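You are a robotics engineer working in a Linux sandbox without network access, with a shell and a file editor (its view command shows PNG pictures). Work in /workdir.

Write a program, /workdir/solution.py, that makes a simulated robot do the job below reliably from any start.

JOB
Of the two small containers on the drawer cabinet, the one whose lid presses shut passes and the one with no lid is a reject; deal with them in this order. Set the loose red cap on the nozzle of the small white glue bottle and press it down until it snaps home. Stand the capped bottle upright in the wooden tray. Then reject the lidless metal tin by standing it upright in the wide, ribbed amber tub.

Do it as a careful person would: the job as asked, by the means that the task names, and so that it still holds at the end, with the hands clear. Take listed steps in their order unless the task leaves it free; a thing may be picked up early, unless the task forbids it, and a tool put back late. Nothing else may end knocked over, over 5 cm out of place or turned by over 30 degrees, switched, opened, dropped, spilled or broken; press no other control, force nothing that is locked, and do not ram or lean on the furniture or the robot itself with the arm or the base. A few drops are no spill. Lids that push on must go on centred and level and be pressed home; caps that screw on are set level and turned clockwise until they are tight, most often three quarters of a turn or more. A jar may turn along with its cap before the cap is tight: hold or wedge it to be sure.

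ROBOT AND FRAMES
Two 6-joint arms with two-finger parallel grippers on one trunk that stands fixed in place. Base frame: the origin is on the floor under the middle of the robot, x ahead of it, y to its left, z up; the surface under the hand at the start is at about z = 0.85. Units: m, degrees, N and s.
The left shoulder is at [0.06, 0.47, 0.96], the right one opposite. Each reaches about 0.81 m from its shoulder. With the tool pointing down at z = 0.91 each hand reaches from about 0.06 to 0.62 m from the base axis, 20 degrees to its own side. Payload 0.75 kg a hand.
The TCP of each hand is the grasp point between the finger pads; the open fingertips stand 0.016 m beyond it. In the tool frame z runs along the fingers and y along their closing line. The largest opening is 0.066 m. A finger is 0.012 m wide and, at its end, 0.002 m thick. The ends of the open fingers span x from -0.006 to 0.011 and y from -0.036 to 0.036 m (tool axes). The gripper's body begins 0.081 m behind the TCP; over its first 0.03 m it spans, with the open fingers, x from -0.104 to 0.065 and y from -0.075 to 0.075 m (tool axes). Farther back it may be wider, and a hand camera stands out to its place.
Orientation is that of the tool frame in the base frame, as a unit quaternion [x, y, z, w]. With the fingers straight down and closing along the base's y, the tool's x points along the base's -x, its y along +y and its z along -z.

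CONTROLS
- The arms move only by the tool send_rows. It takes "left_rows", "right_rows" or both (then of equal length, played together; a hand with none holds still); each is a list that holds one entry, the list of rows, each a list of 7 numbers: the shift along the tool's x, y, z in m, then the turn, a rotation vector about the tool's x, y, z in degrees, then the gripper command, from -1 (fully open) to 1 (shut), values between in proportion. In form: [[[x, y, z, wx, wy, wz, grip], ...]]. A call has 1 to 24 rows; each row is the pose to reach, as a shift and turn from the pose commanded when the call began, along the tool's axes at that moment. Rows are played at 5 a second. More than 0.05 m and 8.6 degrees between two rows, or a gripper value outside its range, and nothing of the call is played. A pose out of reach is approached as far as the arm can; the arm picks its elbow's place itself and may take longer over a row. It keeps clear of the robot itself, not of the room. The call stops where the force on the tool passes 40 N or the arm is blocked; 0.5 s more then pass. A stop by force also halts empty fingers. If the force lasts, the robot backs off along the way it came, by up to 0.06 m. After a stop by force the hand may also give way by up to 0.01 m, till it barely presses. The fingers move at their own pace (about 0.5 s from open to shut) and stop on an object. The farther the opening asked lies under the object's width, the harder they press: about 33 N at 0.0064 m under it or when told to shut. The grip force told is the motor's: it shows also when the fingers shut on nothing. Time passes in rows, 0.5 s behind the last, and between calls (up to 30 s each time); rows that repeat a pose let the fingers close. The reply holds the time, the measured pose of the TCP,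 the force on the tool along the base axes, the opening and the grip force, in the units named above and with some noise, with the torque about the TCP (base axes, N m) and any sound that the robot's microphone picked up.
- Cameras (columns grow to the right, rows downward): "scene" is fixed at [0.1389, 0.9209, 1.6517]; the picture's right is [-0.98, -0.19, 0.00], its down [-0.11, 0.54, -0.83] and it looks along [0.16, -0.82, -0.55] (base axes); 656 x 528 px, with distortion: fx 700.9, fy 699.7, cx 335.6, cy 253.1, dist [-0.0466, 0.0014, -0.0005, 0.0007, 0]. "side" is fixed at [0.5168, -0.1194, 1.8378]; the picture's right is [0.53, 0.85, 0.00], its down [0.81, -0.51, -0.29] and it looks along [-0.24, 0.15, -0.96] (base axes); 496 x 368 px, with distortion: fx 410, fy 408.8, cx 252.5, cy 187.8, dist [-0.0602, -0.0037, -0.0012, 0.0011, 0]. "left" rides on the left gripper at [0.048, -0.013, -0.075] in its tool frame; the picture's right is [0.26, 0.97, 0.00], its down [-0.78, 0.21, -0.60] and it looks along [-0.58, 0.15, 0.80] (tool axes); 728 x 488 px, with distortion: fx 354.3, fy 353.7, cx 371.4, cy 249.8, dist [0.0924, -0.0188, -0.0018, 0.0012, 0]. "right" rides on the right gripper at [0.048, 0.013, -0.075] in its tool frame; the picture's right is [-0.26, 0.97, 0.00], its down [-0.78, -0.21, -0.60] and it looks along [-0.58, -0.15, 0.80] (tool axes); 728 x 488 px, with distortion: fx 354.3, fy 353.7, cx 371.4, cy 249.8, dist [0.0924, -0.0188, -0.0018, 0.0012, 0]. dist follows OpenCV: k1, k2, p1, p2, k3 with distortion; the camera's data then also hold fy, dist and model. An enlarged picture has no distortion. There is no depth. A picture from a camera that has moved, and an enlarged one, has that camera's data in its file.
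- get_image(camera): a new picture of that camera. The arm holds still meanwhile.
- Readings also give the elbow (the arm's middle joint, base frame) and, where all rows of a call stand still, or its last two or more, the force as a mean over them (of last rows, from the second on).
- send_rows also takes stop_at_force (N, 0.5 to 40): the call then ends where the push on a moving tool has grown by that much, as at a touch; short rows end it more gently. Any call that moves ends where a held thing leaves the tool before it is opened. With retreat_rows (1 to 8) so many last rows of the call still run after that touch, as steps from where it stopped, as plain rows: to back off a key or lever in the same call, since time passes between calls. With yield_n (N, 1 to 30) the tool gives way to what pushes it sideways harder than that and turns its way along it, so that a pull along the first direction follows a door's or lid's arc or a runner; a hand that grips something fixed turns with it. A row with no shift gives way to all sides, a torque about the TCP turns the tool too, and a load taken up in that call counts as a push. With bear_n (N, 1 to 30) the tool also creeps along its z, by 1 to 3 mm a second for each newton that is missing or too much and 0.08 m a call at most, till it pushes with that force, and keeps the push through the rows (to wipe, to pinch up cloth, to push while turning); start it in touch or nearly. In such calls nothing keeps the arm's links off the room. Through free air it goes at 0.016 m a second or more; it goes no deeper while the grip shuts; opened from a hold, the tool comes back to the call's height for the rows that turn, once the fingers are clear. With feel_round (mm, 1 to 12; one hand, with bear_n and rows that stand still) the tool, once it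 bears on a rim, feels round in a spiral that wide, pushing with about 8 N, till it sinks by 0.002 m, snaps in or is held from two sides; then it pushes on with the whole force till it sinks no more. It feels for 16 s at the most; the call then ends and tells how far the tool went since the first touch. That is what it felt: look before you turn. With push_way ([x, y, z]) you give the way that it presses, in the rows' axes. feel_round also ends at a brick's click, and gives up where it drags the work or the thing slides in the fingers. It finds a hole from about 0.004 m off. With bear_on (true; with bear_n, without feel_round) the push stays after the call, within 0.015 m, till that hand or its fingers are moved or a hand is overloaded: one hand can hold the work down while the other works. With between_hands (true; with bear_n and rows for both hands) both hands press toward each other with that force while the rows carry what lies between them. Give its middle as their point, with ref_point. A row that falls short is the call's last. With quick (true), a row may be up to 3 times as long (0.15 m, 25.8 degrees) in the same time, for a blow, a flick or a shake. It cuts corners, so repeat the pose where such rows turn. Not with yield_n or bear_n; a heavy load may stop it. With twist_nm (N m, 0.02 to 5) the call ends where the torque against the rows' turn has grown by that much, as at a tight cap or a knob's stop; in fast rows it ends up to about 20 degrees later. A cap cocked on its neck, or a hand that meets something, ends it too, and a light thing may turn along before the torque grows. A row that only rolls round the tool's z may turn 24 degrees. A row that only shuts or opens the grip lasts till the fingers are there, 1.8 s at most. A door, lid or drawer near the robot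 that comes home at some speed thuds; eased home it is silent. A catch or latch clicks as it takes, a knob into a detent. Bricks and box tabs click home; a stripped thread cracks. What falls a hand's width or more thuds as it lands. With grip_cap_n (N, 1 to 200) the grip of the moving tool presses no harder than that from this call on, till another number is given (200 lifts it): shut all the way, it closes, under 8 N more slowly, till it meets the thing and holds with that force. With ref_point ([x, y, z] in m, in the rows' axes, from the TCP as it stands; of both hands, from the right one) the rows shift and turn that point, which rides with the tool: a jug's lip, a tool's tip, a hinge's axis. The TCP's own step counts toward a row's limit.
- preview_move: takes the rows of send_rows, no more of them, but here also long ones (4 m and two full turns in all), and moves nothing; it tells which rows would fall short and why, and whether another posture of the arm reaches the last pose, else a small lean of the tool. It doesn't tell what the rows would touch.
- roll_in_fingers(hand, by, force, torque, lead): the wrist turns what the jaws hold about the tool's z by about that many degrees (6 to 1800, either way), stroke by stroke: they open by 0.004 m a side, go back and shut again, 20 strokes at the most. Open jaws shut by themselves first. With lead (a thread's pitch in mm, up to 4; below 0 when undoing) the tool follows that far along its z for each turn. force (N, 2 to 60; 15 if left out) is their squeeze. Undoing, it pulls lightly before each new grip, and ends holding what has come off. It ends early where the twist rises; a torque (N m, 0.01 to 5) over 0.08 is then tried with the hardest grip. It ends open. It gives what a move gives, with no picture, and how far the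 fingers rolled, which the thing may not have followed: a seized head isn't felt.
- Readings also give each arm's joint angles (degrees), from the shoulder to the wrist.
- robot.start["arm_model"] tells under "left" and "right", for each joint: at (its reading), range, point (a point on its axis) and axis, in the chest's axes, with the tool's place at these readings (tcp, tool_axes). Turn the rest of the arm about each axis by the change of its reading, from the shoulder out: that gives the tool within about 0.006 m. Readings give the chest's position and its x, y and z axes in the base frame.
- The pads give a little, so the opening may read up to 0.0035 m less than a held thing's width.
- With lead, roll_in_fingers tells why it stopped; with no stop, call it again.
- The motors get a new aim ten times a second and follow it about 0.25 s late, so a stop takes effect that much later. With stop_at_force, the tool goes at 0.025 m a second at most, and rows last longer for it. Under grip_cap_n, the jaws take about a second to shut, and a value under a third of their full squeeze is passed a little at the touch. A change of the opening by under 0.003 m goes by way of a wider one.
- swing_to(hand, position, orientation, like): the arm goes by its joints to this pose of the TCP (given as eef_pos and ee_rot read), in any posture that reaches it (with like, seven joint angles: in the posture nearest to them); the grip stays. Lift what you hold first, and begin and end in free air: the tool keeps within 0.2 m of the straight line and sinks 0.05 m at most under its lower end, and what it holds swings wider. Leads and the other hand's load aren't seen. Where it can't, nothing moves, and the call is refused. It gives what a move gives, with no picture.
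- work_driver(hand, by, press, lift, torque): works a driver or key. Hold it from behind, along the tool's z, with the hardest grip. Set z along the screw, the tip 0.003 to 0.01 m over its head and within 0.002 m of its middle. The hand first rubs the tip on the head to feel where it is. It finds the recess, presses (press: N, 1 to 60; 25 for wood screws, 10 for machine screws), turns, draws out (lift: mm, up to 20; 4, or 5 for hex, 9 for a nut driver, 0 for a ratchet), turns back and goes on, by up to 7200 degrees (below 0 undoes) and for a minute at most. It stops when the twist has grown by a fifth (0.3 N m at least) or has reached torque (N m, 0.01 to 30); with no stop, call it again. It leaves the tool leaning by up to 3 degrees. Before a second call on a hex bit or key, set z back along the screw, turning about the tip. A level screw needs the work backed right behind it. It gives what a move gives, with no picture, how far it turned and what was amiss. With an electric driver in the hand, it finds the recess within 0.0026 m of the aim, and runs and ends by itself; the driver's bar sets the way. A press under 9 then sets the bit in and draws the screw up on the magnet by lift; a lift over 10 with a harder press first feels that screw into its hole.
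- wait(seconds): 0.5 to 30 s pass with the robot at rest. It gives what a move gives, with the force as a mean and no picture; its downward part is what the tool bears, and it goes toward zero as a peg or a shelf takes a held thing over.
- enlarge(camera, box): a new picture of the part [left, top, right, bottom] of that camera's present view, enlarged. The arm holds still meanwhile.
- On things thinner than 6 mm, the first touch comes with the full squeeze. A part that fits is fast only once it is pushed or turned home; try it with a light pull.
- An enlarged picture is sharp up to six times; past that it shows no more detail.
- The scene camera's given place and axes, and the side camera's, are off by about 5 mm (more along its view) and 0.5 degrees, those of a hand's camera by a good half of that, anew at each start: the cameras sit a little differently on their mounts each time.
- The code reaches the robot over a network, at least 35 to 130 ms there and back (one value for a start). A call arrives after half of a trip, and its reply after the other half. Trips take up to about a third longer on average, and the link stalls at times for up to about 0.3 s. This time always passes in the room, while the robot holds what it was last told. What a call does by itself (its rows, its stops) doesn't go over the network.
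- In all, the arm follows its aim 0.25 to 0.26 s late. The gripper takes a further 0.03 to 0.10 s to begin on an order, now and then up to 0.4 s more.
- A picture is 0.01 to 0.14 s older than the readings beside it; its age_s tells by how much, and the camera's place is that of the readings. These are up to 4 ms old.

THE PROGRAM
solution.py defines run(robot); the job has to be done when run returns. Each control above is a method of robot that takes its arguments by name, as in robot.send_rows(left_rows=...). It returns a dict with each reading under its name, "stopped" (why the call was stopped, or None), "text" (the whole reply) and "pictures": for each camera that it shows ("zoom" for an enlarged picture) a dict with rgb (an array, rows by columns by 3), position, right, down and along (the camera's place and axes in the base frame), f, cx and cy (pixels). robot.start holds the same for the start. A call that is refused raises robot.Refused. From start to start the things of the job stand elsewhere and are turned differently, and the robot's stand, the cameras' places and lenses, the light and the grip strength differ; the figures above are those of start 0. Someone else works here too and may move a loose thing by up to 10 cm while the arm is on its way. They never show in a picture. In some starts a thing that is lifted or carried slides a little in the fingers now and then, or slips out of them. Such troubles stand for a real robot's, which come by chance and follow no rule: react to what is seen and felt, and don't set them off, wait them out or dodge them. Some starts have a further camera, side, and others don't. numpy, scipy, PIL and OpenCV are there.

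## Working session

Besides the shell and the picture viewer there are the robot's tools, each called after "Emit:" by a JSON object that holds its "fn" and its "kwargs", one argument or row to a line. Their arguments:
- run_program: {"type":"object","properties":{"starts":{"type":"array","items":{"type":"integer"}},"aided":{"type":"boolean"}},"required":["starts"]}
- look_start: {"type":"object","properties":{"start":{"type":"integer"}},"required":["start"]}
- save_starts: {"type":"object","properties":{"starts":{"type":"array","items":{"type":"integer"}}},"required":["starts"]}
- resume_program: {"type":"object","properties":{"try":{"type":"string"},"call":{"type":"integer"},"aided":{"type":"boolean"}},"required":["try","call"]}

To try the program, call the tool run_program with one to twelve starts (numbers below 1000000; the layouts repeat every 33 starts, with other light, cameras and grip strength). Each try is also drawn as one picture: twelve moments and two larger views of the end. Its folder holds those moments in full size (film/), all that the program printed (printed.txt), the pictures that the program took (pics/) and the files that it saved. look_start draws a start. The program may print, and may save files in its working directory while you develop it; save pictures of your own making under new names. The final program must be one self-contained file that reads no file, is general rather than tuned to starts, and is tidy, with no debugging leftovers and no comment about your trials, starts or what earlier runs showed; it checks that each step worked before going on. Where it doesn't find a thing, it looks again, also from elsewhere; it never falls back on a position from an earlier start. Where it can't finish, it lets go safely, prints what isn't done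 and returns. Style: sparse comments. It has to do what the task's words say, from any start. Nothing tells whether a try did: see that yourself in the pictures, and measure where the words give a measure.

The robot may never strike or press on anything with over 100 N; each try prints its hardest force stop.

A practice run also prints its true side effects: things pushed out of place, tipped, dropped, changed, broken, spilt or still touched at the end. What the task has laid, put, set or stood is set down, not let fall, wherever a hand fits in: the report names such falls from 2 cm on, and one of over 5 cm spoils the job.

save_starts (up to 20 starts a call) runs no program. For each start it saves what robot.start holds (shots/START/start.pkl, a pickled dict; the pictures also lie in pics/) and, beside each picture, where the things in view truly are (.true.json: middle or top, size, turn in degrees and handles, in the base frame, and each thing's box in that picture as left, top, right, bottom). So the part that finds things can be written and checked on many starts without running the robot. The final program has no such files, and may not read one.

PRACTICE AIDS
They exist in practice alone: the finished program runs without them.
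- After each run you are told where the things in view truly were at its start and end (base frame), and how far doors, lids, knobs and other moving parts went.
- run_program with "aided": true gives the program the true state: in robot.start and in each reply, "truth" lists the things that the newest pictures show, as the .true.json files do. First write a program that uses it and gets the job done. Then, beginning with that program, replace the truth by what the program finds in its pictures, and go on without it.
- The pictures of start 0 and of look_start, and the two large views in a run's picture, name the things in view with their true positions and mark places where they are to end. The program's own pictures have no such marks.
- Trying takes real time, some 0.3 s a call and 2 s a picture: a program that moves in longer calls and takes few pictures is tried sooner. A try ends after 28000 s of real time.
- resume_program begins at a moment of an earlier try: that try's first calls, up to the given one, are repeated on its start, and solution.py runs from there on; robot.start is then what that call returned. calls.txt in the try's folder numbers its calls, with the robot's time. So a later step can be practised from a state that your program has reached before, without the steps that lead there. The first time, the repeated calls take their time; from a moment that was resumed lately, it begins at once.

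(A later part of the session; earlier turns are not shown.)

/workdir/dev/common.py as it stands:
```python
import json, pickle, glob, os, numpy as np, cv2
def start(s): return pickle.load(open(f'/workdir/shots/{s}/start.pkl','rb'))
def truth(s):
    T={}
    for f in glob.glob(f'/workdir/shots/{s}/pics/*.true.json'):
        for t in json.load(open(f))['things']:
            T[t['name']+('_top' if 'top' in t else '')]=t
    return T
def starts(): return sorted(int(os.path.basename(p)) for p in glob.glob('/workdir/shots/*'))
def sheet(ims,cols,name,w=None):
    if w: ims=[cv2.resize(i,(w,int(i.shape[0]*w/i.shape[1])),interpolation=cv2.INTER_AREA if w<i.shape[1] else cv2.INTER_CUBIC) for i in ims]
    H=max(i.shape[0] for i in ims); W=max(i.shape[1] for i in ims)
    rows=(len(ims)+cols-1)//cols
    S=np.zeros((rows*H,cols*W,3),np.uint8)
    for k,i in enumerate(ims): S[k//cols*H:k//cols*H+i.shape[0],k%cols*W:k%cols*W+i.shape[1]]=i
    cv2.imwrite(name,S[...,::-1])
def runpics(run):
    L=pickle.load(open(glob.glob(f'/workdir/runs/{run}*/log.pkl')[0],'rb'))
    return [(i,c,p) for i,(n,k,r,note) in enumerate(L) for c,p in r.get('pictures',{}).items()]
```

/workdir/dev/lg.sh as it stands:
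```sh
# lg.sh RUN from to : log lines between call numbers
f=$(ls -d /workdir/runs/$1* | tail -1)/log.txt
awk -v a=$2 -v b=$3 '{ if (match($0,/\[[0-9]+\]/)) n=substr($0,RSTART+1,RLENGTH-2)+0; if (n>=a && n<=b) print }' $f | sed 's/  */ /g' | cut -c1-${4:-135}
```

```bash
cd /workdir; sh dev/lg.sh 029_start66 0 20 150; ls runs/029_start66/tr | head -20; cat dev/sh.py
```

```text
[0] >> survey t=2
 [2] scene f569 tub s0.87/0.70 c0.99 v1.00 at [562.3 105.9 910. ] [-0. 0. 1.]
 [2] scene f569 tray s0.94/0.86 c0.82 v1.00 at [ 442.8 -193.8 879.5] [ 0. -0. 1.]
 [2] scene f569 tin s0.97/0.83 c0.54 v1.00 at [331.4 152.4 898.9] [-0. 0. 1.]
 [2] scene f569 bottle s0.42/0.32 c0.75 v1.00 at [ 634.6 -256.3 905. ] [-0. -0. 1.]
 [2] scene f569 cap s1.00/0.86 c0.97 v1.00 at [313.9 51.2 857.1] [ 0. -0. 1.]
 [2] side f372 tub s0.99/0.93 c0.79 v1.00 miss [ 1.9 -1. 7.2] [1.1 1.1 0. ] z0.8
 [2] side f372 tray s0.91/0.83 c0.88 v1.00 miss [-0.4 1.2 -7.8] [ 2.3 1.5 -0.4] z1.2
 [2] side f372 tin s0.94/0.79 c0.78 v0.96 miss [ -1.9 2. -13.2] [-0.6 -2.3 0.7] z1.1
 [2] side f372 bottle s0.71/0.60 c0.43 v1.00 miss [ 3. 15.5 -19.7] [ 0.8 -1.5 0. ] z4.9
 [2] side f372 cap s1.00/0.84 c0.74 v1.00 miss [ -5.3 -0.9 -14.6] [-0.7 4.2 0. ] z0.5
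 [2] left f354 tub s0.89/0.82 c1.00 v1.00 miss [-12. -8.9 -13.5] [0.9 2.8 5. ] z1.0
 [2] left f354 tin s0.64/0.54 c0.94 v1.00 miss [ 1.1 11.3 4.2] [ 0.5 1.1 -3.3] z1.4
 [2] left f354 cap s0.83/0.76 c1.00 v1.00 miss [ 7.2 -4.4 -24.4] [0.3 2.1 0.2] z1.0
 [2] right f354 tub s0.91/0.68 c1.00 v0.37 miss [ 2.6 -5.2 6.1] [ 0.1 -0.7 -0.8] z0.3
 [2] right f354 tray s0.95/0.88 c0.93 v0.82 miss [-10.5 0.3 -3.1] [-0.5 -1.6 -0.7] z1.6
 [2] right f354 tin s0.80/0.70 c0.00 v0.28 miss [ 1.1 1. -7.3] [-1.7 0.7 -0.1] z1.1
 [2] right f354 bottle s0.15/0.04 c0.26 v1.00 miss [ 7.4 -19.6 18. ] [-0.5 0.8 0.5] z5.6
 [2] right f354 cap s0.83/0.76 c1.00 v1.00 miss [ 8.8 10.7 -28. ] [-3.1 2.9 -0.2] z1.3
[2] << survey None tub[ 0.7 -1.6 0.5] tray[ 5.8 -1.4 -0. ] tin[ 1.7 -2.8 -0. ] bottle[ 327.9 -263.5 0. ] cap[ 1.3 -2.6 0.1]
[2] >> cap_bottle t=20
[2] choose cap 0.0203 right 25.0 [64.3 33.9 79.6 -2.7 41.6 5.9]
[2] >> pick cap t=20
 [5] right f354 tub s0.71/0.47 c0.91 v0.58 miss [1.2 0.4 2.1] [-0.1 -0.8 11.4] z0.4
 [5] right f354 tin s0.94/0.87 c0.97 v0.72 miss [-0.8 0.1 -1.1] [-1.1 0.3 -7. ] z1.0
 [5] right f354 cap s0.73/0.64 c1.00 v1.00 miss [ 7.4 10. -18.8] [-4.1 4. -2.1] z1.8
 [6] right f2380 cap s0.99/0.84 c1.00 v1.00 miss [ 2. 2.5 -4.8] [-0.8 0.8 5.8] z1.7
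 [8] right f354 tub s0.59/0.37 c1.00 v0.43 miss [-0.3 -1. 2.4] [ 1.2 -1.2 0.8] z0.8
 [8] right f354 tin s0.95/0.84 c0.65 v0.63 miss [-0.2 -0.7 1.4] [-0.8 0.9 13.4] z1.1
 [8] right f354 cap s0.72/0.64 c1.00 v1.00 miss [ 2.3 2.5 -4.3] [-2.1 1.5 -1.8] z1.0
 [9] right f1954 cap s0.96/0.83 c1.00 v1.00 miss [ 1. 1.2 -1.9] [-0.8 0.8 11.3] z1.2
 [12] right f1467 cap s0.78/0.70 c1.00 v1.00 miss [ 1.1 1.1 -0.7] [-1.6 1.3 5.4] z1.3
 [18] right f1302 cap s0.06/0.03 c0.00 v1.00 miss [-2.4 0.9 0.4] [ 2.4 -1.4 -0.6] z3.6
 [19] side f2421 cap s0.84/0.75 c0.81 v0.49 miss [0.9 1.7 6.4] [-0.7 0.2 0. ] z1.1
002_left.jpg
002_right.jpg
002_scene.jpg
002_side.jpg
005_right.jpg
006_right.jpg
008_right.jpg
009_right.jpg
012_right.jpg
018_right.jpg
019_side.jpg
025_right.jpg
026_side.jpg
032_right.jpg
033_side.jpg
039_right.jpg
040_side.jpg
043_right.jpg
044_left.jpg
048_right.jpg
import sys,glob,cv2; sys.path.insert(0,'/workdir/dev')
from common import sheet
run=sorted(glob.glob(f'/workdir/runs/{sys.argv[1]}*'))[-1]; out=sys.argv[2]; ids=sys.argv[3:]
w=int(ids.pop()[1:]) if ids[-1][0]=='w' else 660
ims=[]
for i in ids:
    f=glob.glob(f'{run}/tr/{int(i):03d}_*')[0]; im=cv2.imread(f)[...,::-1].copy(); cv2.putText(im,f.split('/')[-1][:-4],(5,22),0,.8,(0,255,255),2); ims.append(im)
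sheet(ims,min(len(ims),max(2,1980//w) if len(ims)>4 else 2),f'/workdir/v/{out}.png',w)
```

```bash
cd /workdir; cat src/c_view.py src/d_search.py src/e_bodies.py
```

```text
# ---------------------------------------------------------------- pictures

class View:
    """An undistorted picture with its camera pose (x right, y down, z along)."""

    def __init__(self, picture, wood=None):
        rgb = picture["rgb"]
        self.f, self.centre = picture["f"], np.array([picture["cx"], picture["cy"]])
        self.size = np.array(rgb.shape[1::-1])
        self.open = np.ones(rgb.shape[:2], np.uint8)
        self.raw = np.array([[self.f, 0, self.centre[0]], [0, picture.get("fy", self.f), self.centre[1]], [0, 0, 1]])
        self.dist = np.array(picture.get("dist", np.zeros(5)), float)
        if self.dist.any():
            K = self.raw.copy()
            K[1, 1] = self.f
            maps = cv2.initUndistortRectifyMap(self.raw, self.dist, None, K, tuple(self.size), cv2.CV_32FC1)
            rgb = cv2.remap(rgb, *maps, cv2.INTER_CUBIC, borderMode=cv2.BORDER_REPLICATE)
            self.open = cv2.remap(self.open, *maps, cv2.INTER_NEAREST)
        self.rgb, self.frame = rgb, self.open
        u, _, v = np.linalg.svd(np.c_[picture["right"], picture["down"], picture["along"]])
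        self.pose = Pose(picture["position"], u @ v)
        self.plain = cv2.GaussianBlur(rgb.astype(np.float32), (0, 0), 0.7)
        log = np.log(self.plain + 8)
        self.colour = np.dstack([log[..., 0] - log[..., 1], log[..., 2] - log[..., 1], log[..., 1]])
        self.wood = self.wood_colour() if wood is None else wood

    def wood_colour(self):
        """Median colour of the bench top, against which all other colours are judged."""
        pixels = self.project(block(np.arange(0.3, 0.72, 0.004), np.arange(-0.4, 0.3, 0.004), (TABLE,)))
        c = self.sample(self.colour, pixels[self.sees(pixels)])
        c = c[(c[:, 2] > 4.3) & (c[:, 0] > 0.0) & (c[:, 0] < 0.3) & (c[:, 1] < -0.08) & (c[:, 1] > -0.45)]
        if len(c) < 100:
            return np.array([0.13, -0.21, 4.95])
        counts, a, b = np.histogram2d(c[:, 0], c[:, 1], 37, [(0, 0.37), (-0.45, -0.08)])
        i, j = np.unravel_index(cv2.GaussianBlur(counts, (0, 0), 1.5).argmax(), counts.shape)
        return np.median(c[np.hypot(c[:, 0] - a[i], c[:, 1] - b[j]) < 0.05], axis=0)

    def project(self, points):
        c = (points - self.pose.p) @ self.pose.R
        depth = c[..., 2:]
        return np.where(depth > 0.004, self.f * c[..., :2] / np.maximum(depth, 0.004) + self.centre, -1e4)

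    def sample(self, image, pixels):
        flat = pixels.reshape(-1, 2).astype(np.float32)
        flat = np.pad(flat, ((0, -len(flat) % 512 or 512), (0, 0))).reshape(-1, 512, 2)
        out = cv2.remap(image, flat, None, cv2.INTER_LINEAR, borderMode=cv2.BORDER_REPLICATE)
        return out.reshape(-1, *image.shape[2:])[:pixels.size // 2].reshape(*pixels.shape[:-1], *image.shape[2:])

    def sees(self, pixels):
        inside = ((pixels > 2) & (pixels < self.size - 3)).all(-1)
        at = np.clip(np.rint(pixels).astype(int), 0, self.size - 1)
        return inside & (self.open[at[..., 1], at[..., 0]] > 0)

    def hide(self, corners, margin):
        """Mask the convex body with these corners, grown by margin metres."""
        depth = (corners - self.pose.p) @ self.pose.axis
        front, back = corners[depth > 0.006], corners[depth <= 0.006]
        if not len(front):
            return
        da, db = depth[depth > 0.006][:, None], depth[depth <= 0.006][None]
        cut = front[:, None] + (back[None] - front[:, None]) * ((da - 0.005) / (da - db))[..., None]
        pixels = np.clip(self.project(np.vstack([front, cut.reshape(-1, 3)])), -2e4, 2e4)
        hull = cv2.convexHull(np.rint(pixels).astype(np.int32))
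        self.open = cv2.fillConvexPoly(self.open.copy(), hull, 0)
        cv2.polylines(self.open, [hull], True, 0, int(np.clip(2 * margin * self.f / depth.max(), 1, 200)))

    def box_round(self, points):
        """The box in the camera's own picture that holds these points."""
        c = (points - self.pose.p) @ self.pose.R
        c[:, :2] = np.clip(c[:, :2] / np.maximum(c[:, 2:], 0.01), -1.2, 1.2)
        c[:, 2] = 1
        pixels = cv2.projectPoints(c, np.zeros(3), np.zeros(3), self.raw, self.dist)[0][:, 0]
        low, high = pixels.min(0), pixels.max(0)
        half = np.minimum(np.maximum((high - low) / 2, self.size / 13), self.size / 2)
        middle = np.clip((low + high) / 2, half, self.size - half)
        return [int(v) for v in (*np.ceil(middle - half), *np.floor(middle + half))]

    def find_edges(self, pixels, normals, reach):
        """Offset along each normal of the likeliest colour edge within reach pixels, and its strength."""
        step = max(0.5, reach / 14)
        n = int(np.ceil(reach / step)) + 2
        across = np.arange(-n, n + 1) * step
        along = np.array([-2, -1, 0, 1, 2]) * min(max(0.8, step), 2.0)
        tangents = normals[:, ::-1] * [1, -1]
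        at = (pixels[:, None, None] + across[None, :, None, None] * normals[:, None, None]
              + along[None, None, :, None] * tangents[:, None, None])
        strip = self.sample(self.colour, at).mean(2) * [2.5, 2.5, 1]
        k = 1 if step >= 0.9 else 2
        padded = np.pad(strip, ((0, 0), (k, k), (0, 0)), "edge")
        jump = np.linalg.norm(padded[:, 2 * k:] - padded[:, :-2 * k], axis=2)
        left, mid, right = jump[:, :-2], jump[:, 1:-1], jump[:, 2:]
        merit = np.where((mid >= left) & (mid >= right), np.minimum(mid, 0.5), 0)
        best = (merit * np.exp(-0.5 * (across[1:-1] / (0.75 * reach)) ** 2)).argmax(1)
        i = np.arange(len(pixels))
        l, m, r = left[i, best], mid[i, best], right[i, best]
        offset = across[1:-1][best] + step * np.clip(0.5 * (l - r) / np.minimum(l - 2 * m + r, -1e-9), -1, 1)
        if step < 0.9:
            offset = offset + self.steepest(pixels + offset[:, None] * normals, normals, tangents)
        return offset, merit[i, best]

    def steepest(self, pixels, normals, tangents):
        """How far from these edge points the plain picture changes most; its logarithm leans to the dark side."""
        across = np.arange(-5, 6) * 0.5
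        at = (pixels[:, None, None] + across[None, :, None, None] * normals[:, None, None]
              + np.arange(-2, 3)[None, None, :, None] * 0.8 * tangents[:, None, None])
        strip = self.sample(self.plain, at).mean(2)
        strip = 2 * strip - strip.mean(2, keepdims=True) * 1.2
        change = np.diff(strip, axis=1)
        slope = np.maximum((change * change[:, 3:7].sum(1, keepdims=True)).sum(2), 0)
        weight = np.maximum(slope - 0.5 * slope[:, 2:8].max(1, keepdims=True), 0) + 1e-6
        return weight @ (across[1:] - 0.25) / weight.sum(1)


def hidden(points, eye, things):
    """Which points lie behind one of the (shape, pose) things as seen from eye."""
    out = np.zeros(len(points), bool)
    ways = unit(eye - points)
    for shape, pose in things:
        middle = pose([0, 0, shape.height / 2])
        span = np.hypot(shape.radius, shape.height / 2)
        far = ((middle - points) * ways).sum(1)[:, None] + np.linspace(-span, span, 48)
        way = pose.inv()(points[:, None] + far[..., None] * ways[:, None])
        out |= ((shape.distance(way) < -0.02 * shape.radius) & (far > 0.05 * span)).any(1)
    return out


def outline(view, shape, pose, others):
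    """Visible model edges: points, their pixels and their normals in the picture."""
    points, normals = shape.edges(pose.inv()(view.pose.p))
    points, normals = pose(points), unit((normals @ pose.R.T @ view.pose.R)[:, :2])
    pixels = view.project(points)
    own = ~hidden(points, view.pose.p, [(shape, pose)])
    keep = own & view.sees(pixels) & ~hidden(points, view.pose.p, others)
    return points[keep], pixels[keep], normals[keep], keep.sum() / max(own.sum(), 1)


class Fit:
    """A fitted pose; support is the share of the visible edges that the picture bears out, and firm is that share
    in the weakest direction. The edges alone would move it on by pull, with the covariance scatter."""

    def __init__(self, pose, support=0.0, firm=0.0, seen=0.0, pull=None, scatter=None):
        self.pose, self.support, self.firm, self.seen, self.pull, self.scatter = pose, support, firm, seen, pull, scatter
        self.colour, self.guess = 0.0, pose

    @property
    def merit(self):
        return self.support * ramp(self.colour, 0, 0.6) * ramp(self.seen, 0.1, 0.6)

    @property
    def credit(self):
        """The merit of a find, which two long edges alone do not make."""
        return self.merit * ramp(self.firm, 0.1, 0.4)


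def freedom(shift, lean):
    """The covariance of a pose that may be off by shift metres and lean degrees."""
    return np.diag(np.r_[np.broadcast_to(shift, 3), np.radians(np.broadcast_to(lean, 3))] ** 2)


def refine(view, shape, pose, doubt, slack, others=()):
    """Fit a pose, whose covariance is doubt, to the picture's edges from slack metres off."""
    pivot, prior = np.array([0, 0, shape.height / 2]), np.linalg.inv(doubt)
    first, scale = pose, view.f / max((pose(pivot) - view.pose.p) @ view.pose.axis, 0.02)
    fine = float(np.clip(0.3 * MM * scale, 1.2, 3.0))
    for reach in np.r_[np.geomspace(max(slack * scale, 2 * fine), 2 * fine, 6), 2 * fine, 1.5 * fine]:
        points, pixels, normals, seen = outline(view, shape, pose, others)
        if len(points) < 12:
            return Fit(first)
        offset, strength = view.find_edges(pixels, normals, reach)
        c, centre = (points - view.pose.p) @ view.pose.R, pose(pivot)
        slope = view.f / c[:, 2:] * np.c_[normals, -(normals * c[:, :2]).sum(1) / c[:, 2]] @ view.pose.R.T
        J = np.c_[slope, np.cross(points - centre, slope)]
        done = np.r_[centre - first(pivot), rotvec(pose.R @ first.R.T)]
        trust, step = np.clip((strength - 0.02) / 0.12, 0, 1), np.zeros(6)
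        for width in (1.5, 1.0, 0.7, 0.5):
            w = trust * np.maximum(1 - ((offset - J @ step) / (width * reach)) ** 2, 0) ** 2 / (0.4 * reach) ** 2
            step = np.linalg.solve((J.T * w) @ J + prior, J.T @ (w * offset) - prior @ done)
        pose = pose.turned(turn(step[3:]), centre).shifted(step[:3])
    rest = offset - J @ step
    borne = (np.abs(rest) < 0.7 * fine) * ramp(strength, 0.02, 0.08)
    firm = eigvalsh((normals.T * borne) @ normals, normals.T @ normals + 0.03 * len(points) * np.eye(2))[0]
    scatter = np.linalg.inv((J.T * w) @ J + np.linalg.inv(freedom(0.1, 40)))
    return Fit(pose, borne.mean(), firm, seen, scatter @ J.T @ (w * rest), scatter)


def ramp(x, low, high):
    return np.clip((x - low) / (high - low), 0, 1)


def likeness(view, shape):
    """How much each pixel has the colour of this thing."""
    red, blue, light = np.moveaxis(view.colour - view.wood.astype(np.float32), 2, 0)
    grey = 0.87 * blue - 0.5 * red
    if shape is CAP:
        return ramp(red + 0.8 * blue, 0.12, 0.35) * ramp(red, 0.1, 0.25)
    if shape in (BOTTLE, CAPPED):
        return ramp(grey, 0.05, 0.15) * ramp(light, -0.8, -0.45)
    if shape is TIN:
        return ramp(grey, 0.02, 0.1) * (0.4 + 0.6 * ramp(-light, 0.1, 0.5))
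    if shape is TUB:
        return ramp(red - blue, 0.1, 0.22) * (0.3 + 0.7 * np.maximum(ramp(-light, 0.2, 0.5), ramp(-blue - red, 0.03, 0.12)))
    return ramp(red, 0.04, 0.09) * ramp(blue + 1.6 * red, -0.06, 0.02) * ramp(light, -1.0, -0.6)


def colour_scores(view, shape, like, places, R, least=0.6):
    """For each place of the thing: its colour inside the outline less its colour just outside."""
    if shape is TRAY:
        inner = block(np.linspace(-0.07, 0.07, 4), np.linspace(-0.09, 0.09, 5), (0.02, 0.045))
        rim = np.linspace(-1, 1, 5)
        outer = np.vstack([block(rim * 0.07, (-0.135, 0.135), (0.025,)), block((-0.115, 0.115), rim * 0.09, (0.025,))])
        inner, outer = places[:, None] + inner @ R.T, places[:, None] + outer @ R.T
    else:
        sight = unit(places + R[:, 2] * shape.height / 2 - view.pose.p)
        u = unit(np.cross(R[:, 2], sight))
        v, w = np.cross(sight, u), np.cross(R[:, 2], u)
        spots = lambda a: places[:, None] + a[:, :1] * u[:, None] + a[:, 1:2] * w[:, None] + a[:, 2:] * R[:, 2]
        r, h = shape.radius, shape.height
        ring = np.c_[np.cos(np.arange(12) * np.pi / 6), np.sin(np.arange(12) * np.pi / 6), np.zeros(12)]
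        if shape is TIN and R[2, 2] > 0.7:
            inner, outer = spots(np.vstack([0.8 * r * ring, 0.4 * r * ring[::2]]) + h * UP), spots(1.3 * r * ring + h * UP)
        else:
            z = np.linspace(0.42, 0.74, 5) * h if shape in (BOTTLE, CAPPED) else np.linspace(0.12, 0.9, 5) * h
            inner = spots(np.vstack([0.7 * shape.width_at(t) * ring[::2] + t * UP for t in z]))
            gap = 0.15 * r + 0.002 + 1.5 * np.linalg.norm(places.mean(0) - view.pose.p) / view.f
            ends = (r * np.abs(sight @ R[:, 2]) + gap)[:, None] * v
            outer = np.concatenate([spots(block((-r - gap, r + gap), (0,), z)), (places - ends)[:, None],
                                    (places + h * R[:, 2] + ends)[:, None]], axis=1)
    means = []
    for points, share in ((inner, least), (outer, 0.4)):
        pixels = view.project(points)
        seen = view.sees(pixels)
        means.append((view.sample(like, pixels) * seen).sum(1) / np.maximum(seen.sum(1), share * seen.shape[1]))
    return means[0] - 0.7 * means[1]


def search(view, shape, middle, spread, attitudes, doubt, others, plane=np.eye(3)[:2], judge=lambda fit: fit.credit):
    """Best fit of the thing with its middle within spread of a point of the plane; attitudes are its possible axes."""
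    like = likeness(view, shape)
    step = min(max(0.22 * shape.radius, 0.002), 0.012)
    a, b = (np.arange(-s, s + step / 2, step) for s in np.broadcast_to(spread, 2))
    grid = (middle + a[:, None, None] * plane[0] + b[None, :, None] * plane[1]).reshape(-1, 3)
    if shape is CAP:
        near = view.sample(cv2.dilate(like, np.ones((9, 9))), view.project(grid)) > 0.3
    else:
        near = np.ones(len(grid), bool)
    guesses = []
    for R in attitudes:
        places, score = grid - R[:, 2] * shape.height / 2, np.zeros(len(grid))
        if near.any():
            score[near] = colour_scores(view, shape, like, places[near], R)
        smooth = cv2.GaussianBlur(score.reshape(len(a), len(b)), (0, 0), 0.8)
        peaks = np.flatnonzero((smooth == maximum_filter(smooth, 7)).ravel() & (score > 0.2))
        guesses += [(score[k], Pose(places[k], R)) for k in peaks]

    def fitted(pose, slack):
        fit = refine(view, shape, pose, doubt, slack * shape.radius + 0.002, others)
        fit.colour = colour_scores(view, shape, like, fit.pose.p[None], fit.pose.R)[0]
        fit.guess = Pose(fit.pose(shape.height / 2 * UP) - pose.axis * shape.height / 2, pose.R)
        return fit

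    guesses = sorted(guesses, key=lambda guess: -guess[0])[:4 + len(attitudes) // 3]
    best = max((fitted(pose, slack) for _, pose in guesses for slack in (0.2, 0.07)), key=judge, default=Fit(None))
    if 0.3 < best.support < 0.85:
        hops = [0.17 * shape.radius * (np.cos(a) * plane[0] + np.sin(a) * plane[1]) for a in np.arange(8) * np.pi / 4]
        best = max([best] + [fitted(best.guess.shifted(hop), 0.07) for hop in hops], key=judge)
    return best


def attitudes_of(shape, lying):
    if lying:
        return [pointing(yaw, 90) for yaw in range(0, 180 if shape in (CAP, TIN) else 360, 10)]
    return [rot_z(a) for a in np.radians(np.arange(-90, 90, 15))] if shape is TRAY else [np.eye(3)]


def rim_sharpness(view, shape, pose, height, others):
    """How sharply the light changes where the mouth's rim would be, were it at this height; None out of sight."""
    if shape is CAP:
        radius, reach, arc = 0.003, 1.2, np.add.outer([-np.pi / 2, np.pi / 2], np.linspace(-0.4, 0.4, 10)).ravel()
    else:
        radius, reach, arc = 0.0313, 2.2, np.linspace(-1, 1, 20)
    eye = pose.inv()(view.pose.p)
    ring = lambda a: pose(np.c_[radius * np.cos(a), radius * np.sin(a), np.full(len(a), height)])
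    arc = arc + np.arctan2(eye[1], eye[0])
    pixels, scale = view.project(ring(arc)), view.f / np.linalg.norm(eye - height * UP) * MM
    seen = view.sees(pixels) & ~hidden(ring(arc), view.pose.p, others)
    if seen.sum() < 8 or scale < 1.5:
        return None
    step, tangents = max(0.25 * scale, 0.6), unit(view.project(ring(arc + 0.01)) - pixels)
    across = np.arange(-reach * scale, reach * scale + step / 2, step)
    at = (pixels[:, None, None] + across[None, :, None, None] * (tangents[:, ::-1] * [1, -1])[:, None, None]
          + np.arange(-1, 2)[None, None, :, None] * step * tangents[:, None, None])
    light = view.sample(view.colour[..., 2], at).mean(2)
    return np.median(np.abs(light[:, 2:] - light[:, :-2]).max(1)[seen])


def find_bench(view):
    """The middle of the cabinet's top: wood within its edges, and something else just beyond them."""
    step = 0.005
    xs, ys = np.arange(0.1, 1.0, step), np.arange(-0.7, 0.6, step)
    grid = block(xs, ys, (TABLE,)).reshape(len(xs), len(ys), 3)
    pixels = view.project(grid)
    off = np.linalg.norm((view.sample(view.colour, pixels) - view.wood) / [0.06, 0.08, 0.4], axis=2)
    wood = (1 - 2 * ramp(off, 0.6, 1.2)) * view.sees(pixels)
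    within = lambda grown: cv2.boxFilter(wood, -1, [int(n) | 1 for n in 2 * (BENCH_HALF + grown)[::-1] / step],
                                         normalize=False, borderType=cv2.BORDER_CONSTANT)
    score = 2.1 * within(0) - within(0.02) - within(-0.02)
    return grid.reshape(-1, 3)[np.where(np.abs(grid - BENCH).max(2) < 0.15, score, -np.inf).argmax()]


def find_fingers(view, tool, opening):
    """Where the camera sees its own open fingers, which are dark against whatever lies behind them."""
    fingers = Fingers(opening)
    points, normals = fingers.edges(tool.inv()(view.pose.p))
    normals = unit((normals @ tool.R.T @ view.pose.R)[:, :2])
    shifts = block(*[np.arange(-11, 11.1, 1) * MM] * 3)
    pixels = view.project(tool(points)[None] + shifts[:, None])
    light = view.colour[..., 2]
    step = np.clip(view.sample(light, pixels + 3 * normals) - view.sample(light, pixels - 3 * normals), -0.1, 0.5)
    shift = shifts[((step * view.sees(pixels)).mean(1) - 150 * (shifts ** 2).sum(1)).argmax()]
    return refine(view, fingers, tool.shifted(shift), freedom(0.004, 0.3), 0.0012)


# ---------------------------------------------------------------- what is where

class Body:
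    """A camera or a thing, placed in the room or riding with an arm; slot is its place in the filter's state."""

    def __init__(self, slot, local=None, arm=None, pivot=(0, 0, 0)):
        self.slot, self.local, self.arm, self.pivot = slot, local, arm, np.array(pivot, float)

    @property
    def pose(self):
        return self.arm.tool * self.local if self.arm else self.local

    @property
    def middle(self):
        return self.pose(self.pivot)

    def motion(self, point):
        """How a point of this body shifts and turns with the filter's state."""
        M, R = np.zeros((6, STATE)), self.arm.tool.R if self.arm else np.eye(3)
        M[:, self.slot] = np.block([[R, np.cross(R.T, point - self.middle).T], [0 * R, R]])
        if self.arm:
            M += self.arm.motion(point)
        return M

    def correct(self, step):
        self.local = self.local.turned(turn(step[3:]), self.local(self.pivot)).shifted(step[:3])


class Thing(Body):
    def __init__(self, slot, shape):
        super().__init__(slot)
        self.last, self.fallen = None, False
        self.reshape(shape)

    def reshape(self, shape):
        self.shape, self.pivot = shape, shape.height / 2 * UP

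    @property
    def play(self):
        """The covariance of a slide in the fingers or a push along the bench."""
        if self.arm:
            return freedom(0.004, 8)
        return freedom([0.005, 0.005, 0], [0, 0, 5]) if self.upright else freedom([0.005, 0.005, 0.002], [2, 2, 5])

    @property
    def upright(self):
        return angle(self.pose.axis, UP) < 12


class Camera(Body):
    def __init__(self, slot, name, picture, arm):
        self.name, self.lens = name, View(picture)
        super().__init__(slot, arm.tool.inv() * self.lens.pose if arm else self.lens.pose, arm)
        self.told, self.calibrated = self.local, False


STATE = 72
SLOTS = [slice(0, 9), slice(9, 18)] + [slice(k, k + 6) for k in range(18, STATE, 6)]


class Filter:
    """A Kalman filter over the arms' errors, the cameras' mounts and the things' poses."""

    def __init__(self):
        self.spread = np.zeros((STATE, STATE))

    def reset(self, slot, doubt):
        self.spread[slot], self.spread[:, slot] = 0, 0
        self.loosen(slot, doubt)

    def loosen(self, slot, doubt):
        self.spread[slot, slot] += doubt

    def redefine(self, slot, H):
        """Let the slot's state be this function of the old state."""
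        T = np.eye(STATE)
        T[slot] = H
        self.spread = self.doubt(T)

    def doubt(self, H):
        return H @ self.spread @ H.T

    def update(self, H, miss, noise):
        gain = np.linalg.solve(self.doubt(H) + noise, H @ self.spread).T
        keep = np.eye(STATE) - gain @ H
        self.spread = keep @ self.spread @ keep.T + gain @ noise @ gain.T
        return gain @ miss


def measurement(view, thing, fit):
    """The fitted pose less the expected one, and the covariance of the fit."""
    shape, pose = thing.shape, thing.pose
    sight = fit.pose(thing.pivot) - view.pose.p
    far, sight = np.linalg.norm(sight), unit(sight)
    error = np.hypot(shape.error, 0.45 * far / view.f) / max(fit.support, 0.3)
    noise = 4 * fit.scatter
    noise[:3, :3] += (error + 0.0004 * far) ** 2 * np.eye(3)
    noise[:3, :3] += (far * error / max(shape.radius, 0.3 * shape.height) / max(fit.seen, 0.1)) ** 2 * np.outer(sight, sight)
    slant = error / max(shape.height, shape.radius) * (2.5 if shape is CAP else 1)
    noise[3:, 3:] += (2.5 * slant / max(fit.seen, 0.1)) ** 2 * (np.eye(3) - np.outer(sight, sight))
    noise[3:, 3:] += (1.5 * slant) ** 2 / max(fit.seen, 0.1) * np.outer(sight, sight)
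    if shape is TRAY:
        lean = rotvec(fit.pose.R @ pose.R.T)
    else:
        lean = rotvec(align(pose.axis, fit.pose.axis))
        noise[3:, 3:] += 100 * np.outer(pose.axis, pose.axis)
    return np.r_[fit.pose(thing.pivot) - thing.middle, lean] + fit.pull, noise
```

```bash
cd /workdir; python - <<'E'
import cv2,sys; sys.path.insert(0,'dev')
from common import sheet
r='runs/029_start66/tr/'
sheet([cv2.imread(r+f)[...,::-1].copy() for f in ('002_scene.jpg','002_side.jpg','002_right.jpg','005_right.jpg')],2,'v/a.png',760)
E
```

```text
(no output)
```

View /workdir/v/a.png

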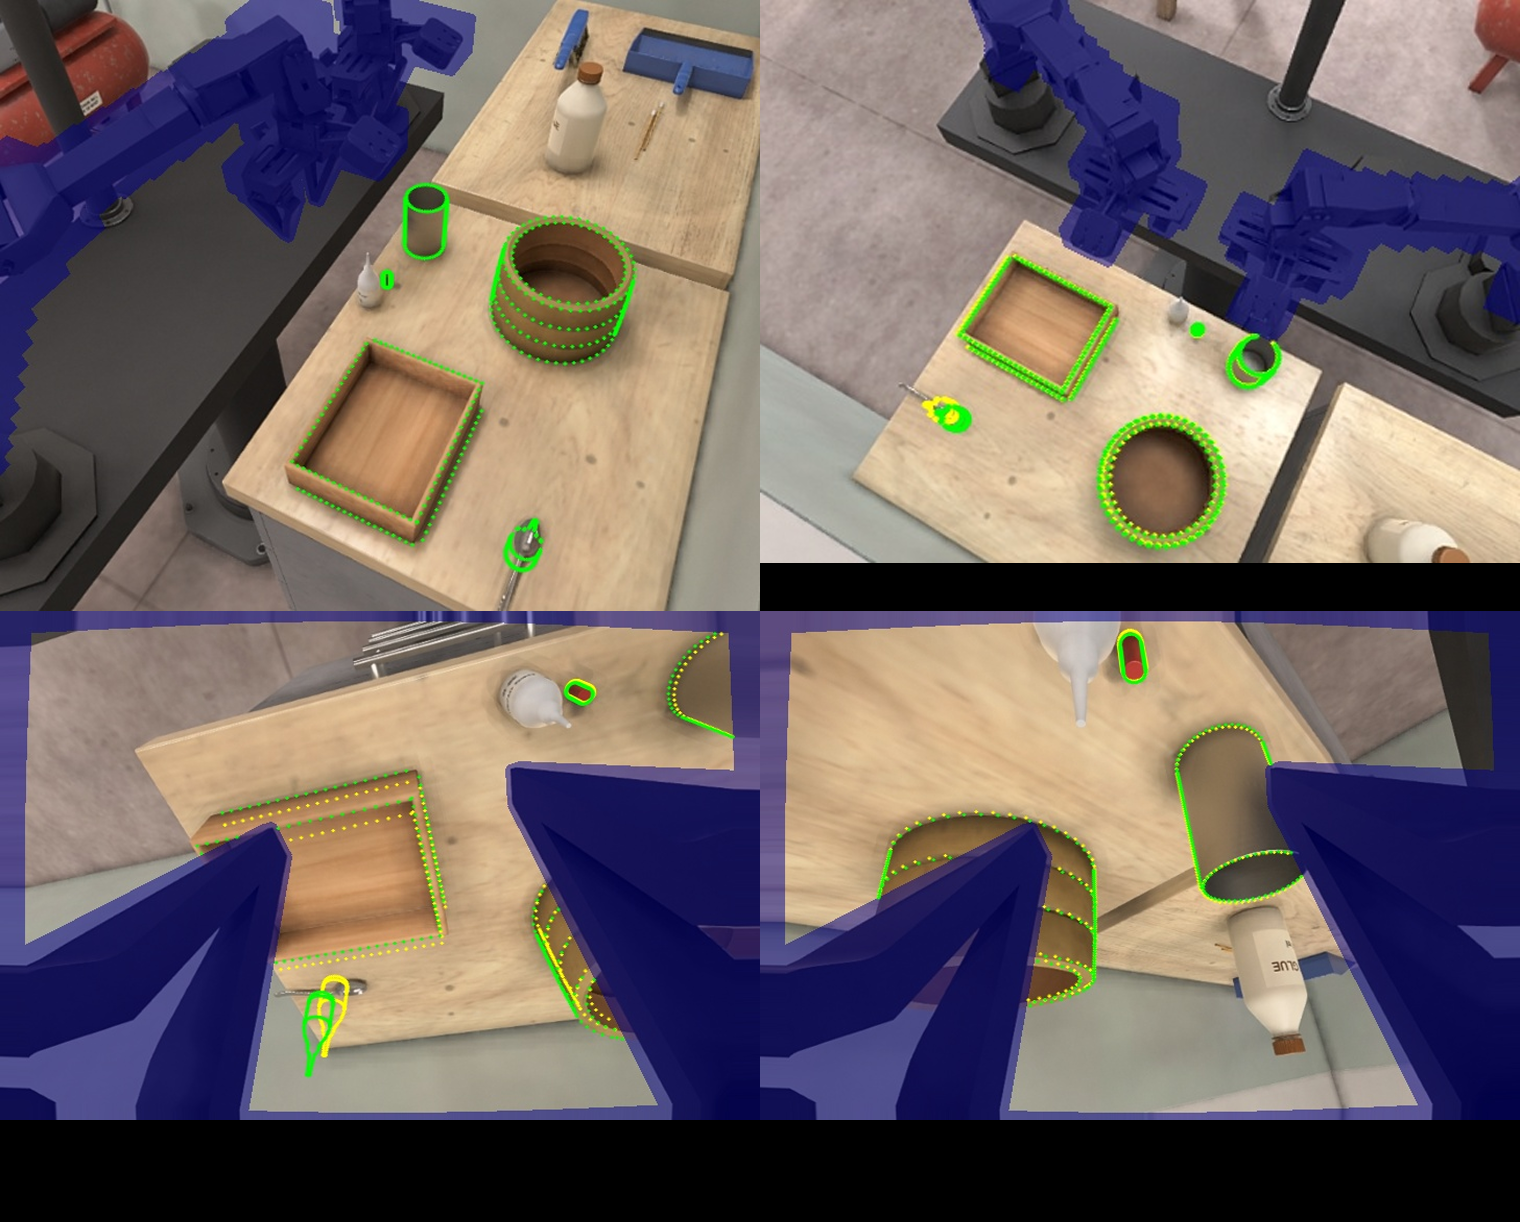

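Emit:
{"fn": "save_starts", "kwargs": {
  "starts": [66,67,68,69,70,71,72,73,74,75,76,77,78,79,80,81,82,83,84,85]
}}

```text
shots/66: start.pkl, pics/000_scene.true.json, pics/000_right.true.json, pics/000_left.true.json, pics/000_side.true.json
shots/67: start.pkl, pics/000_scene.true.json, pics/000_right.true.json, pics/000_left.true.json, pics/000_side.true.json
shots/68: start.pkl, pics/000_scene.true.json, pics/000_right.true.json, pics/000_left.true.json, pics/000_side.true.json
shots/69: start.pkl, pics/000_scene.true.json, pics/000_right.true.json, pics/000_left.true.json, pics/000_side.true.json
shots/70: start.pkl, pics/000_scene.true.json, pics/000_right.true.json, pics/000_left.true.json, pics/000_side.true.json
shots/71: start.pkl, pics/000_scene.true.json, pics/000_right.true.json, pics/000_left.true.json, pics/000_side.true.json
shots/72: start.pkl, pics/000_scene.true.json, pics/000_right.true.json, pics/000_left.true.json, pics/000_side.true.json
shots/73: start.pkl, pics/000_scene.true.json, pics/000_right.true.json, pics/000_left.true.json, pics/000_side.true.json
shots/74: start.pkl, pics/000_scene.true.json, pics/000_right.true.json, pics/000_left.true.json, pics/000_side.true.json
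shots/75: start.pkl, pics/000_scene.true.json, pics/000_right.true.json, pics/000_left.true.json, pics/000_side.true.json
shots/76: start.pkl, pics/000_scene.true.json, pics/000_right.true.json, pics/000_left.true.json, pics/000_side.true.json
shots/77: start.pkl, pics/000_scene.true.json, pics/000_right.true.json, pics/000_left.true.json, pics/000_side.true.json
shots/78: start.pkl, pics/000_scene.true.json, pics/000_right.true.json, pics/000_left.true.json, pics/000_side.true.json
shots/79: start.pkl, pics/000_scene.true.json, pics/000_right.true.json, pics/000_left.true.json, pics/000_side.true.json
shots/80: start.pkl, pics/000_scene.true.json, pics/000_right.true.json, pics/000_left.true.json, pics/000_side.true.json
shots/81: start.pkl, pics/000_scene.true.json, pics/000_right.true.json, pics/000_left.true.json, pics/000_side.true.json
shots/82: start.pkl, pics/000_scene.true.json, pics/000_right.true.json, pics/000_left.true.json, pics/000_side.true.json
shots/83: start.pkl, pics/000_scene.true.json, pics/000_right.true.json, pics/000_left.true.json, pics/000_side.true.json
shots/84: start.pkl, pics/000_scene.true.json, pics/000_right.true.json, pics/000_left.true.json, pics/000_side.true.json
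shots/85: start.pkl, pics/000_scene.true.json, pics/000_right.true.json, pics/000_left.true.json, pics/000_side.true.json
```

```bash
cd /workdir/dev; cat common.py viz.py; cat t_sv2.py | head -40; ls ../shots | tr '\n' ' '
```

```text
import json, pickle, glob, os, numpy as np, cv2
def start(s): return pickle.load(open(f'/workdir/shots/{s}/start.pkl','rb'))
def truth(s):
    T={}
    for f in glob.glob(f'/workdir/shots/{s}/pics/*.true.json'):
        for t in json.load(open(f))['things']:
            T[t['name']+('_top' if 'top' in t else '')]=t
    return T
def starts(): return sorted(int(os.path.basename(p)) for p in glob.glob('/workdir/shots/*'))
def sheet(ims,cols,name,w=None):
    if w: ims=[cv2.resize(i,(w,int(i.shape[0]*w/i.shape[1])),interpolation=cv2.INTER_AREA if w<i.shape[1] else cv2.INTER_CUBIC) for i in ims]
    H=max(i.shape[0] for i in ims); W=max(i.shape[1] for i in ims)
    rows=(len(ims)+cols-1)//cols
    S=np.zeros((rows*H,cols*W,3),np.uint8)
    for k,i in enumerate(ims): S[k//cols*H:k//cols*H+i.shape[0],k%cols*W:k%cols*W+i.shape[1]]=i
    cv2.imwrite(name,S[...,::-1])
def runpics(run):
    L=pickle.load(open(glob.glob(f'/workdir/runs/{run}*/log.pkl')[0],'rb'))
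    return [(i,c,p) for i,(n,k,r,note) in enumerate(L) for c,p in r.get('pictures',{}).items()]
from common import *
import sol
from sol import *
np.set_printoptions(precision=2,suppress=True,linewidth=200)
NAMES={'cap':('nozzle cap',.012),'bottle':('labelled thin-glue bottle',.052),'tin':('swab tin',.05),'tub':('wax tub_top',.012),'tray':('wooden tray_top',.008)}
SH={s.name:s for s in (CAP,BOTTLE,TIN,TUB,TRAY)}
def tpose(T,n):
    t=T[NAMES[n][0]]; return Pose([*t.get('centre',t.get('top'))[:2],.85])
def tdict(lst): return {t['name']+('_top' if 'top' in t else ''):t for t in lst}
def draw(view,items,k=1,crop=None,size=500,mask=True):
    im=view.rgb.copy(); o=np.zeros(2)
    if mask: im[view.open<1]=im[view.open<1]//2+np.array([0,0,70],np.uint8)
    if crop is not None:
        px=view.project(crop[1](crop[0].hull())); c=(px.min(0)+px.max(0))/2; h=np.ptp(px,axis=0).max()*.62+3; k=size/2/h; o=c-h
        im=cv2.warpAffine(im,np.array([[k,0,-k*o[0]],[0,k,-k*o[1]]]),(size,size),flags=cv2.INTER_CUBIC)
    elif k!=1: im=cv2.warpAffine(im,np.array([[k,0,0],[0,k,0]],float),tuple((view.size*k).astype(int)),flags=cv2.INTER_CUBIC)
    for sh,pose,*col in items:
        for u,v in (outline(view,sh,pose,[])[1]-o)*k: cv2.circle(im,(int(u*16),int(v*16)),18,col[0] if col else (0,255,0),-1,cv2.LINE_AA,4)
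    return im
def loadlog(run): return pickle.load(open(sorted(glob.glob(f'/workdir/runs/{run}*/log.pkl'))[0],'rb'))
def rpose(r,h): return Pose(r[h+'_eef_pos'],Rotation.from_quat(r[h+'_ee_rot']).as_matrix())
def mkview(r,cam,pic=None,wood=None):
    v=View(pic or r['pictures'][cam],wood)
    for h in SIDE:
        tool=rpose(r,h); own=h==cam
        for k,part in enumerate(hand_parts(h,r[h+'_gripper_width'])):
            if not own or k<2: v.hide(tool(part),0.002 if own else 0.004)
        if not own:
            for c,rad in zip(*arm_balls(h,np.array(r[h+'_joint angles'])[[0,1,3,4,5,6]])):
                v.hide(c+block(*[(-.55*rad,.55*rad)]*3),0)
    return v
class Group:
    name='group'
    def __init__(s,items): s.items=items; s.height=0; s.radius=1
    def edges(s,eye):
        P,N=[],[]
        for sh,pose in s.items:
            p,n=sh.edges(pose.inv()(eye)); p=pose(p); k=~hidden(p,eye,s.items)
            if sh is CAP: k&=np.arange(len(k))%3==0
            P.append(p[k]); N.append(n[k]@pose.R.T)
        return np.vstack(P),np.vstack(N)
    def distance(s,p): return np.ones(p.shape[:-1])
def camfit(v,items,tool,inits):
    """returns E with true tool = E * read tool"""
    G=Group(items); best=None
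    for E in inits:
        f=Fit(E.inv())
        dist=.2
        piv=v.pose([0,0,dist])
        for slack in (.012,):
            f=refine(v,G,f.pose,.015,4,slack,pivot=piv)
        if best is None or f.support>best.support: best=f
    best=refine(v,G,best.pose,.03,6,.003,pivot=piv)
    return best.pose.inv(),best.support
def getlog(run):
    L=pickle.load(open(sorted(glob.glob(f'/workdir/runs/{run}*/log.pkl'),key=len)[0],'rb'))
    for n,k,o,_ in L:
        for p in (o.get('pictures') or {}).values():
            if 'jpg' in p: p['rgb']=cv2.imdecode(p['jpg'],cv2.IMREAD_COLOR)
    return L
def pic(L,i): return list(L[i][2]['pictures'].values())[0]
from viz import *; import wrap,time,sol,sys,os
sol.Arm.anchor=lambda s:None; sol.Planner.travel=lambda *a:1/0
class R: pass
def one(s):
    log=[]
    def trace(rig,view,camera,thing,fit):
        z=rig.surprise(view,camera,thing,fit) if thing.local and fit.support else 0
        if fit.support<.62 or z>3: log.append(f'{camera.name[:2]}:{thing.shape.name} {fit.support:.2f} z{z:.0f}')
    sol.Rig.trace=trace
    r=R(); r.start=start(s); r.Refused=Exception; t=time.time(); job=Job(r); rig=job.rig
    try: job.eyes.survey()
    except ZeroDivisionError: log.append('uncal')
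    e=np.array([(x.pose.p-tpose(truth(s),x.shape.name).p)[:2] for x in rig.known()])*1e3; m=np.median(e,0)
    return f"{s} {time.time()-t:.0f}s {np.linalg.norm(m):.0f} {np.linalg.norm(e-m,axis=1).round().astype(int)} "+', '.join(log)
from multiprocessing import Pool
for l in Pool(2).imap(one,map(int,sys.argv[1:])): print(l)
0 1 10 11 12 13 14 15 16 17 18 19 2 20 21 22 3 4 5 6 66 67 68 69 7 70 71 72 73 74 75 76 77 78 79 8 80 81 82 83 84 85 9 
```

Emit:
{"fn": "save_starts", "kwargs": {
  "starts": [86,87,88,99,100,101,102,103,104,105,106,107,108,109,110,111,112,113,114,115]
}}

```text
shots/86: start.pkl, pics/000_scene.true.json, pics/000_right.true.json, pics/000_left.true.json, pics/000_side.true.json
shots/87: start.pkl, pics/000_scene.true.json, pics/000_right.true.json, pics/000_left.true.json, pics/000_side.true.json
shots/88: start.pkl, pics/000_scene.true.json, pics/000_right.true.json, pics/000_left.true.json, pics/000_side.true.json
shots/99: start.pkl, pics/000_scene.true.json, pics/000_right.true.json, pics/000_left.true.json, pics/000_side.true.json
shots/100: start.pkl, pics/000_scene.true.json, pics/000_right.true.json, pics/000_left.true.json, pics/000_side.true.json
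shots/101: start.pkl, pics/000_scene.true.json, pics/000_right.true.json, pics/000_left.true.json, pics/000_side.true.json
shots/102: start.pkl, pics/000_scene.true.json, pics/000_right.true.json, pics/000_left.true.json, pics/000_side.true.json
shots/103: start.pkl, pics/000_scene.true.json, pics/000_right.true.json, pics/000_left.true.json, pics/000_side.true.json
shots/104: start.pkl, pics/000_scene.true.json, pics/000_right.true.json, pics/000_left.true.json, pics/000_side.true.json
shots/105: start.pkl, pics/000_scene.true.json, pics/000_right.true.json, pics/000_left.true.json, pics/000_side.true.json
shots/106: start.pkl, pics/000_scene.true.json, pics/000_right.true.json, pics/000_left.true.json, pics/000_side.true.json
shots/107: start.pkl, pics/000_scene.true.json, pics/000_right.true.json, pics/000_left.true.json, pics/000_side.true.json
shots/108: start.pkl, pics/000_scene.true.json, pics/000_right.true.json, pics/000_left.true.json, pics/000_side.true.json
shots/109: start.pkl, pics/000_scene.true.json, pics/000_right.true.json, pics/000_left.true.json, pics/000_side.true.json
shots/110: start.pkl, pics/000_scene.true.json, pics/000_right.true.json, pics/000_left.true.json, pics/000_side.true.json
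shots/111: start.pkl, pics/000_scene.true.json, pics/000_right.true.json, pics/000_left.true.json, pics/000_side.true.json
shots/112: start.pkl, pics/000_scene.true.json, pics/000_right.true.json, pics/000_left.true.json, pics/000_side.true.json
shots/113: start.pkl, pics/000_scene.true.json, pics/000_right.true.json, pics/000_left.true.json, pics/000_side.true.json
shots/114: start.pkl, pics/000_scene.true.json, pics/000_right.true.json, pics/000_left.true.json, pics/000_side.true.json
shots/115: start.pkl, pics/000_scene.true.json, pics/000_right.true.json, pics/000_left.true.json, pics/000_side.true.json
```

Emit:
{"fn": "save_starts", "kwargs": {
  "starts": [116,117,118,119,120,121,132,133,134,135,136,137,138,139,140,141,142,143,144,145]
}}

```text
shots/116: start.pkl, pics/000_scene.true.json, pics/000_right.true.json, pics/000_left.true.json, pics/000_side.true.json
shots/117: start.pkl, pics/000_scene.true.json, pics/000_right.true.json, pics/000_left.true.json, pics/000_side.true.json
shots/118: start.pkl, pics/000_scene.true.json, pics/000_right.true.json, pics/000_left.true.json, pics/000_side.true.json
shots/119: start.pkl, pics/000_scene.true.json, pics/000_right.true.json, pics/000_left.true.json, pics/000_side.true.json
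shots/120: start.pkl, pics/000_scene.true.json, pics/000_right.true.json, pics/000_left.true.json, pics/000_side.true.json
shots/121: start.pkl, pics/000_scene.true.json, pics/000_right.true.json, pics/000_left.true.json, pics/000_side.true.json
shots/132: start.pkl, pics/000_scene.true.json, pics/000_right.true.json, pics/000_left.true.json, pics/000_side.true.json
shots/133: start.pkl, pics/000_scene.true.json, pics/000_right.true.json, pics/000_left.true.json, pics/000_side.true.json
shots/134: start.pkl, pics/000_scene.true.json, pics/000_right.true.json, pics/000_left.true.json, pics/000_side.true.json
shots/135: start.pkl, pics/000_scene.true.json, pics/000_right.true.json, pics/000_left.true.json, pics/000_side.true.json
shots/136: start.pkl, pics/000_scene.true.json, pics/000_right.true.json, pics/000_left.true.json, pics/000_side.true.json
shots/137: start.pkl, pics/000_scene.true.json, pics/000_right.true.json, pics/000_left.true.json, pics/000_side.true.json
shots/138: start.pkl, pics/000_scene.true.json, pics/000_right.true.json, pics/000_left.true.json, pics/000_side.true.json
shots/139: start.pkl, pics/000_scene.true.json, pics/000_right.true.json, pics/000_left.true.json, pics/000_side.true.json
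shots/140: start.pkl, pics/000_scene.true.json, pics/000_right.true.json, pics/000_left.true.json, pics/000_side.true.json
shots/141: start.pkl, pics/000_scene.true.json, pics/000_right.true.json, pics/000_left.true.json, pics/000_side.true.json
shots/142: start.pkl, pics/000_scene.true.json, pics/000_right.true.json, pics/000_left.true.json, pics/000_side.true.json
shots/143: start.pkl, pics/000_scene.true.json, pics/000_right.true.json, pics/000_left.true.json, pics/000_side.true.json
shots/144: start.pkl, pics/000_scene.true.json, pics/000_right.true.json, pics/000_left.true.json, pics/000_side.true.json
shots/145: start.pkl, pics/000_scene.true.json, pics/000_right.true.json, pics/000_left.true.json, pics/000_side.true.json
```

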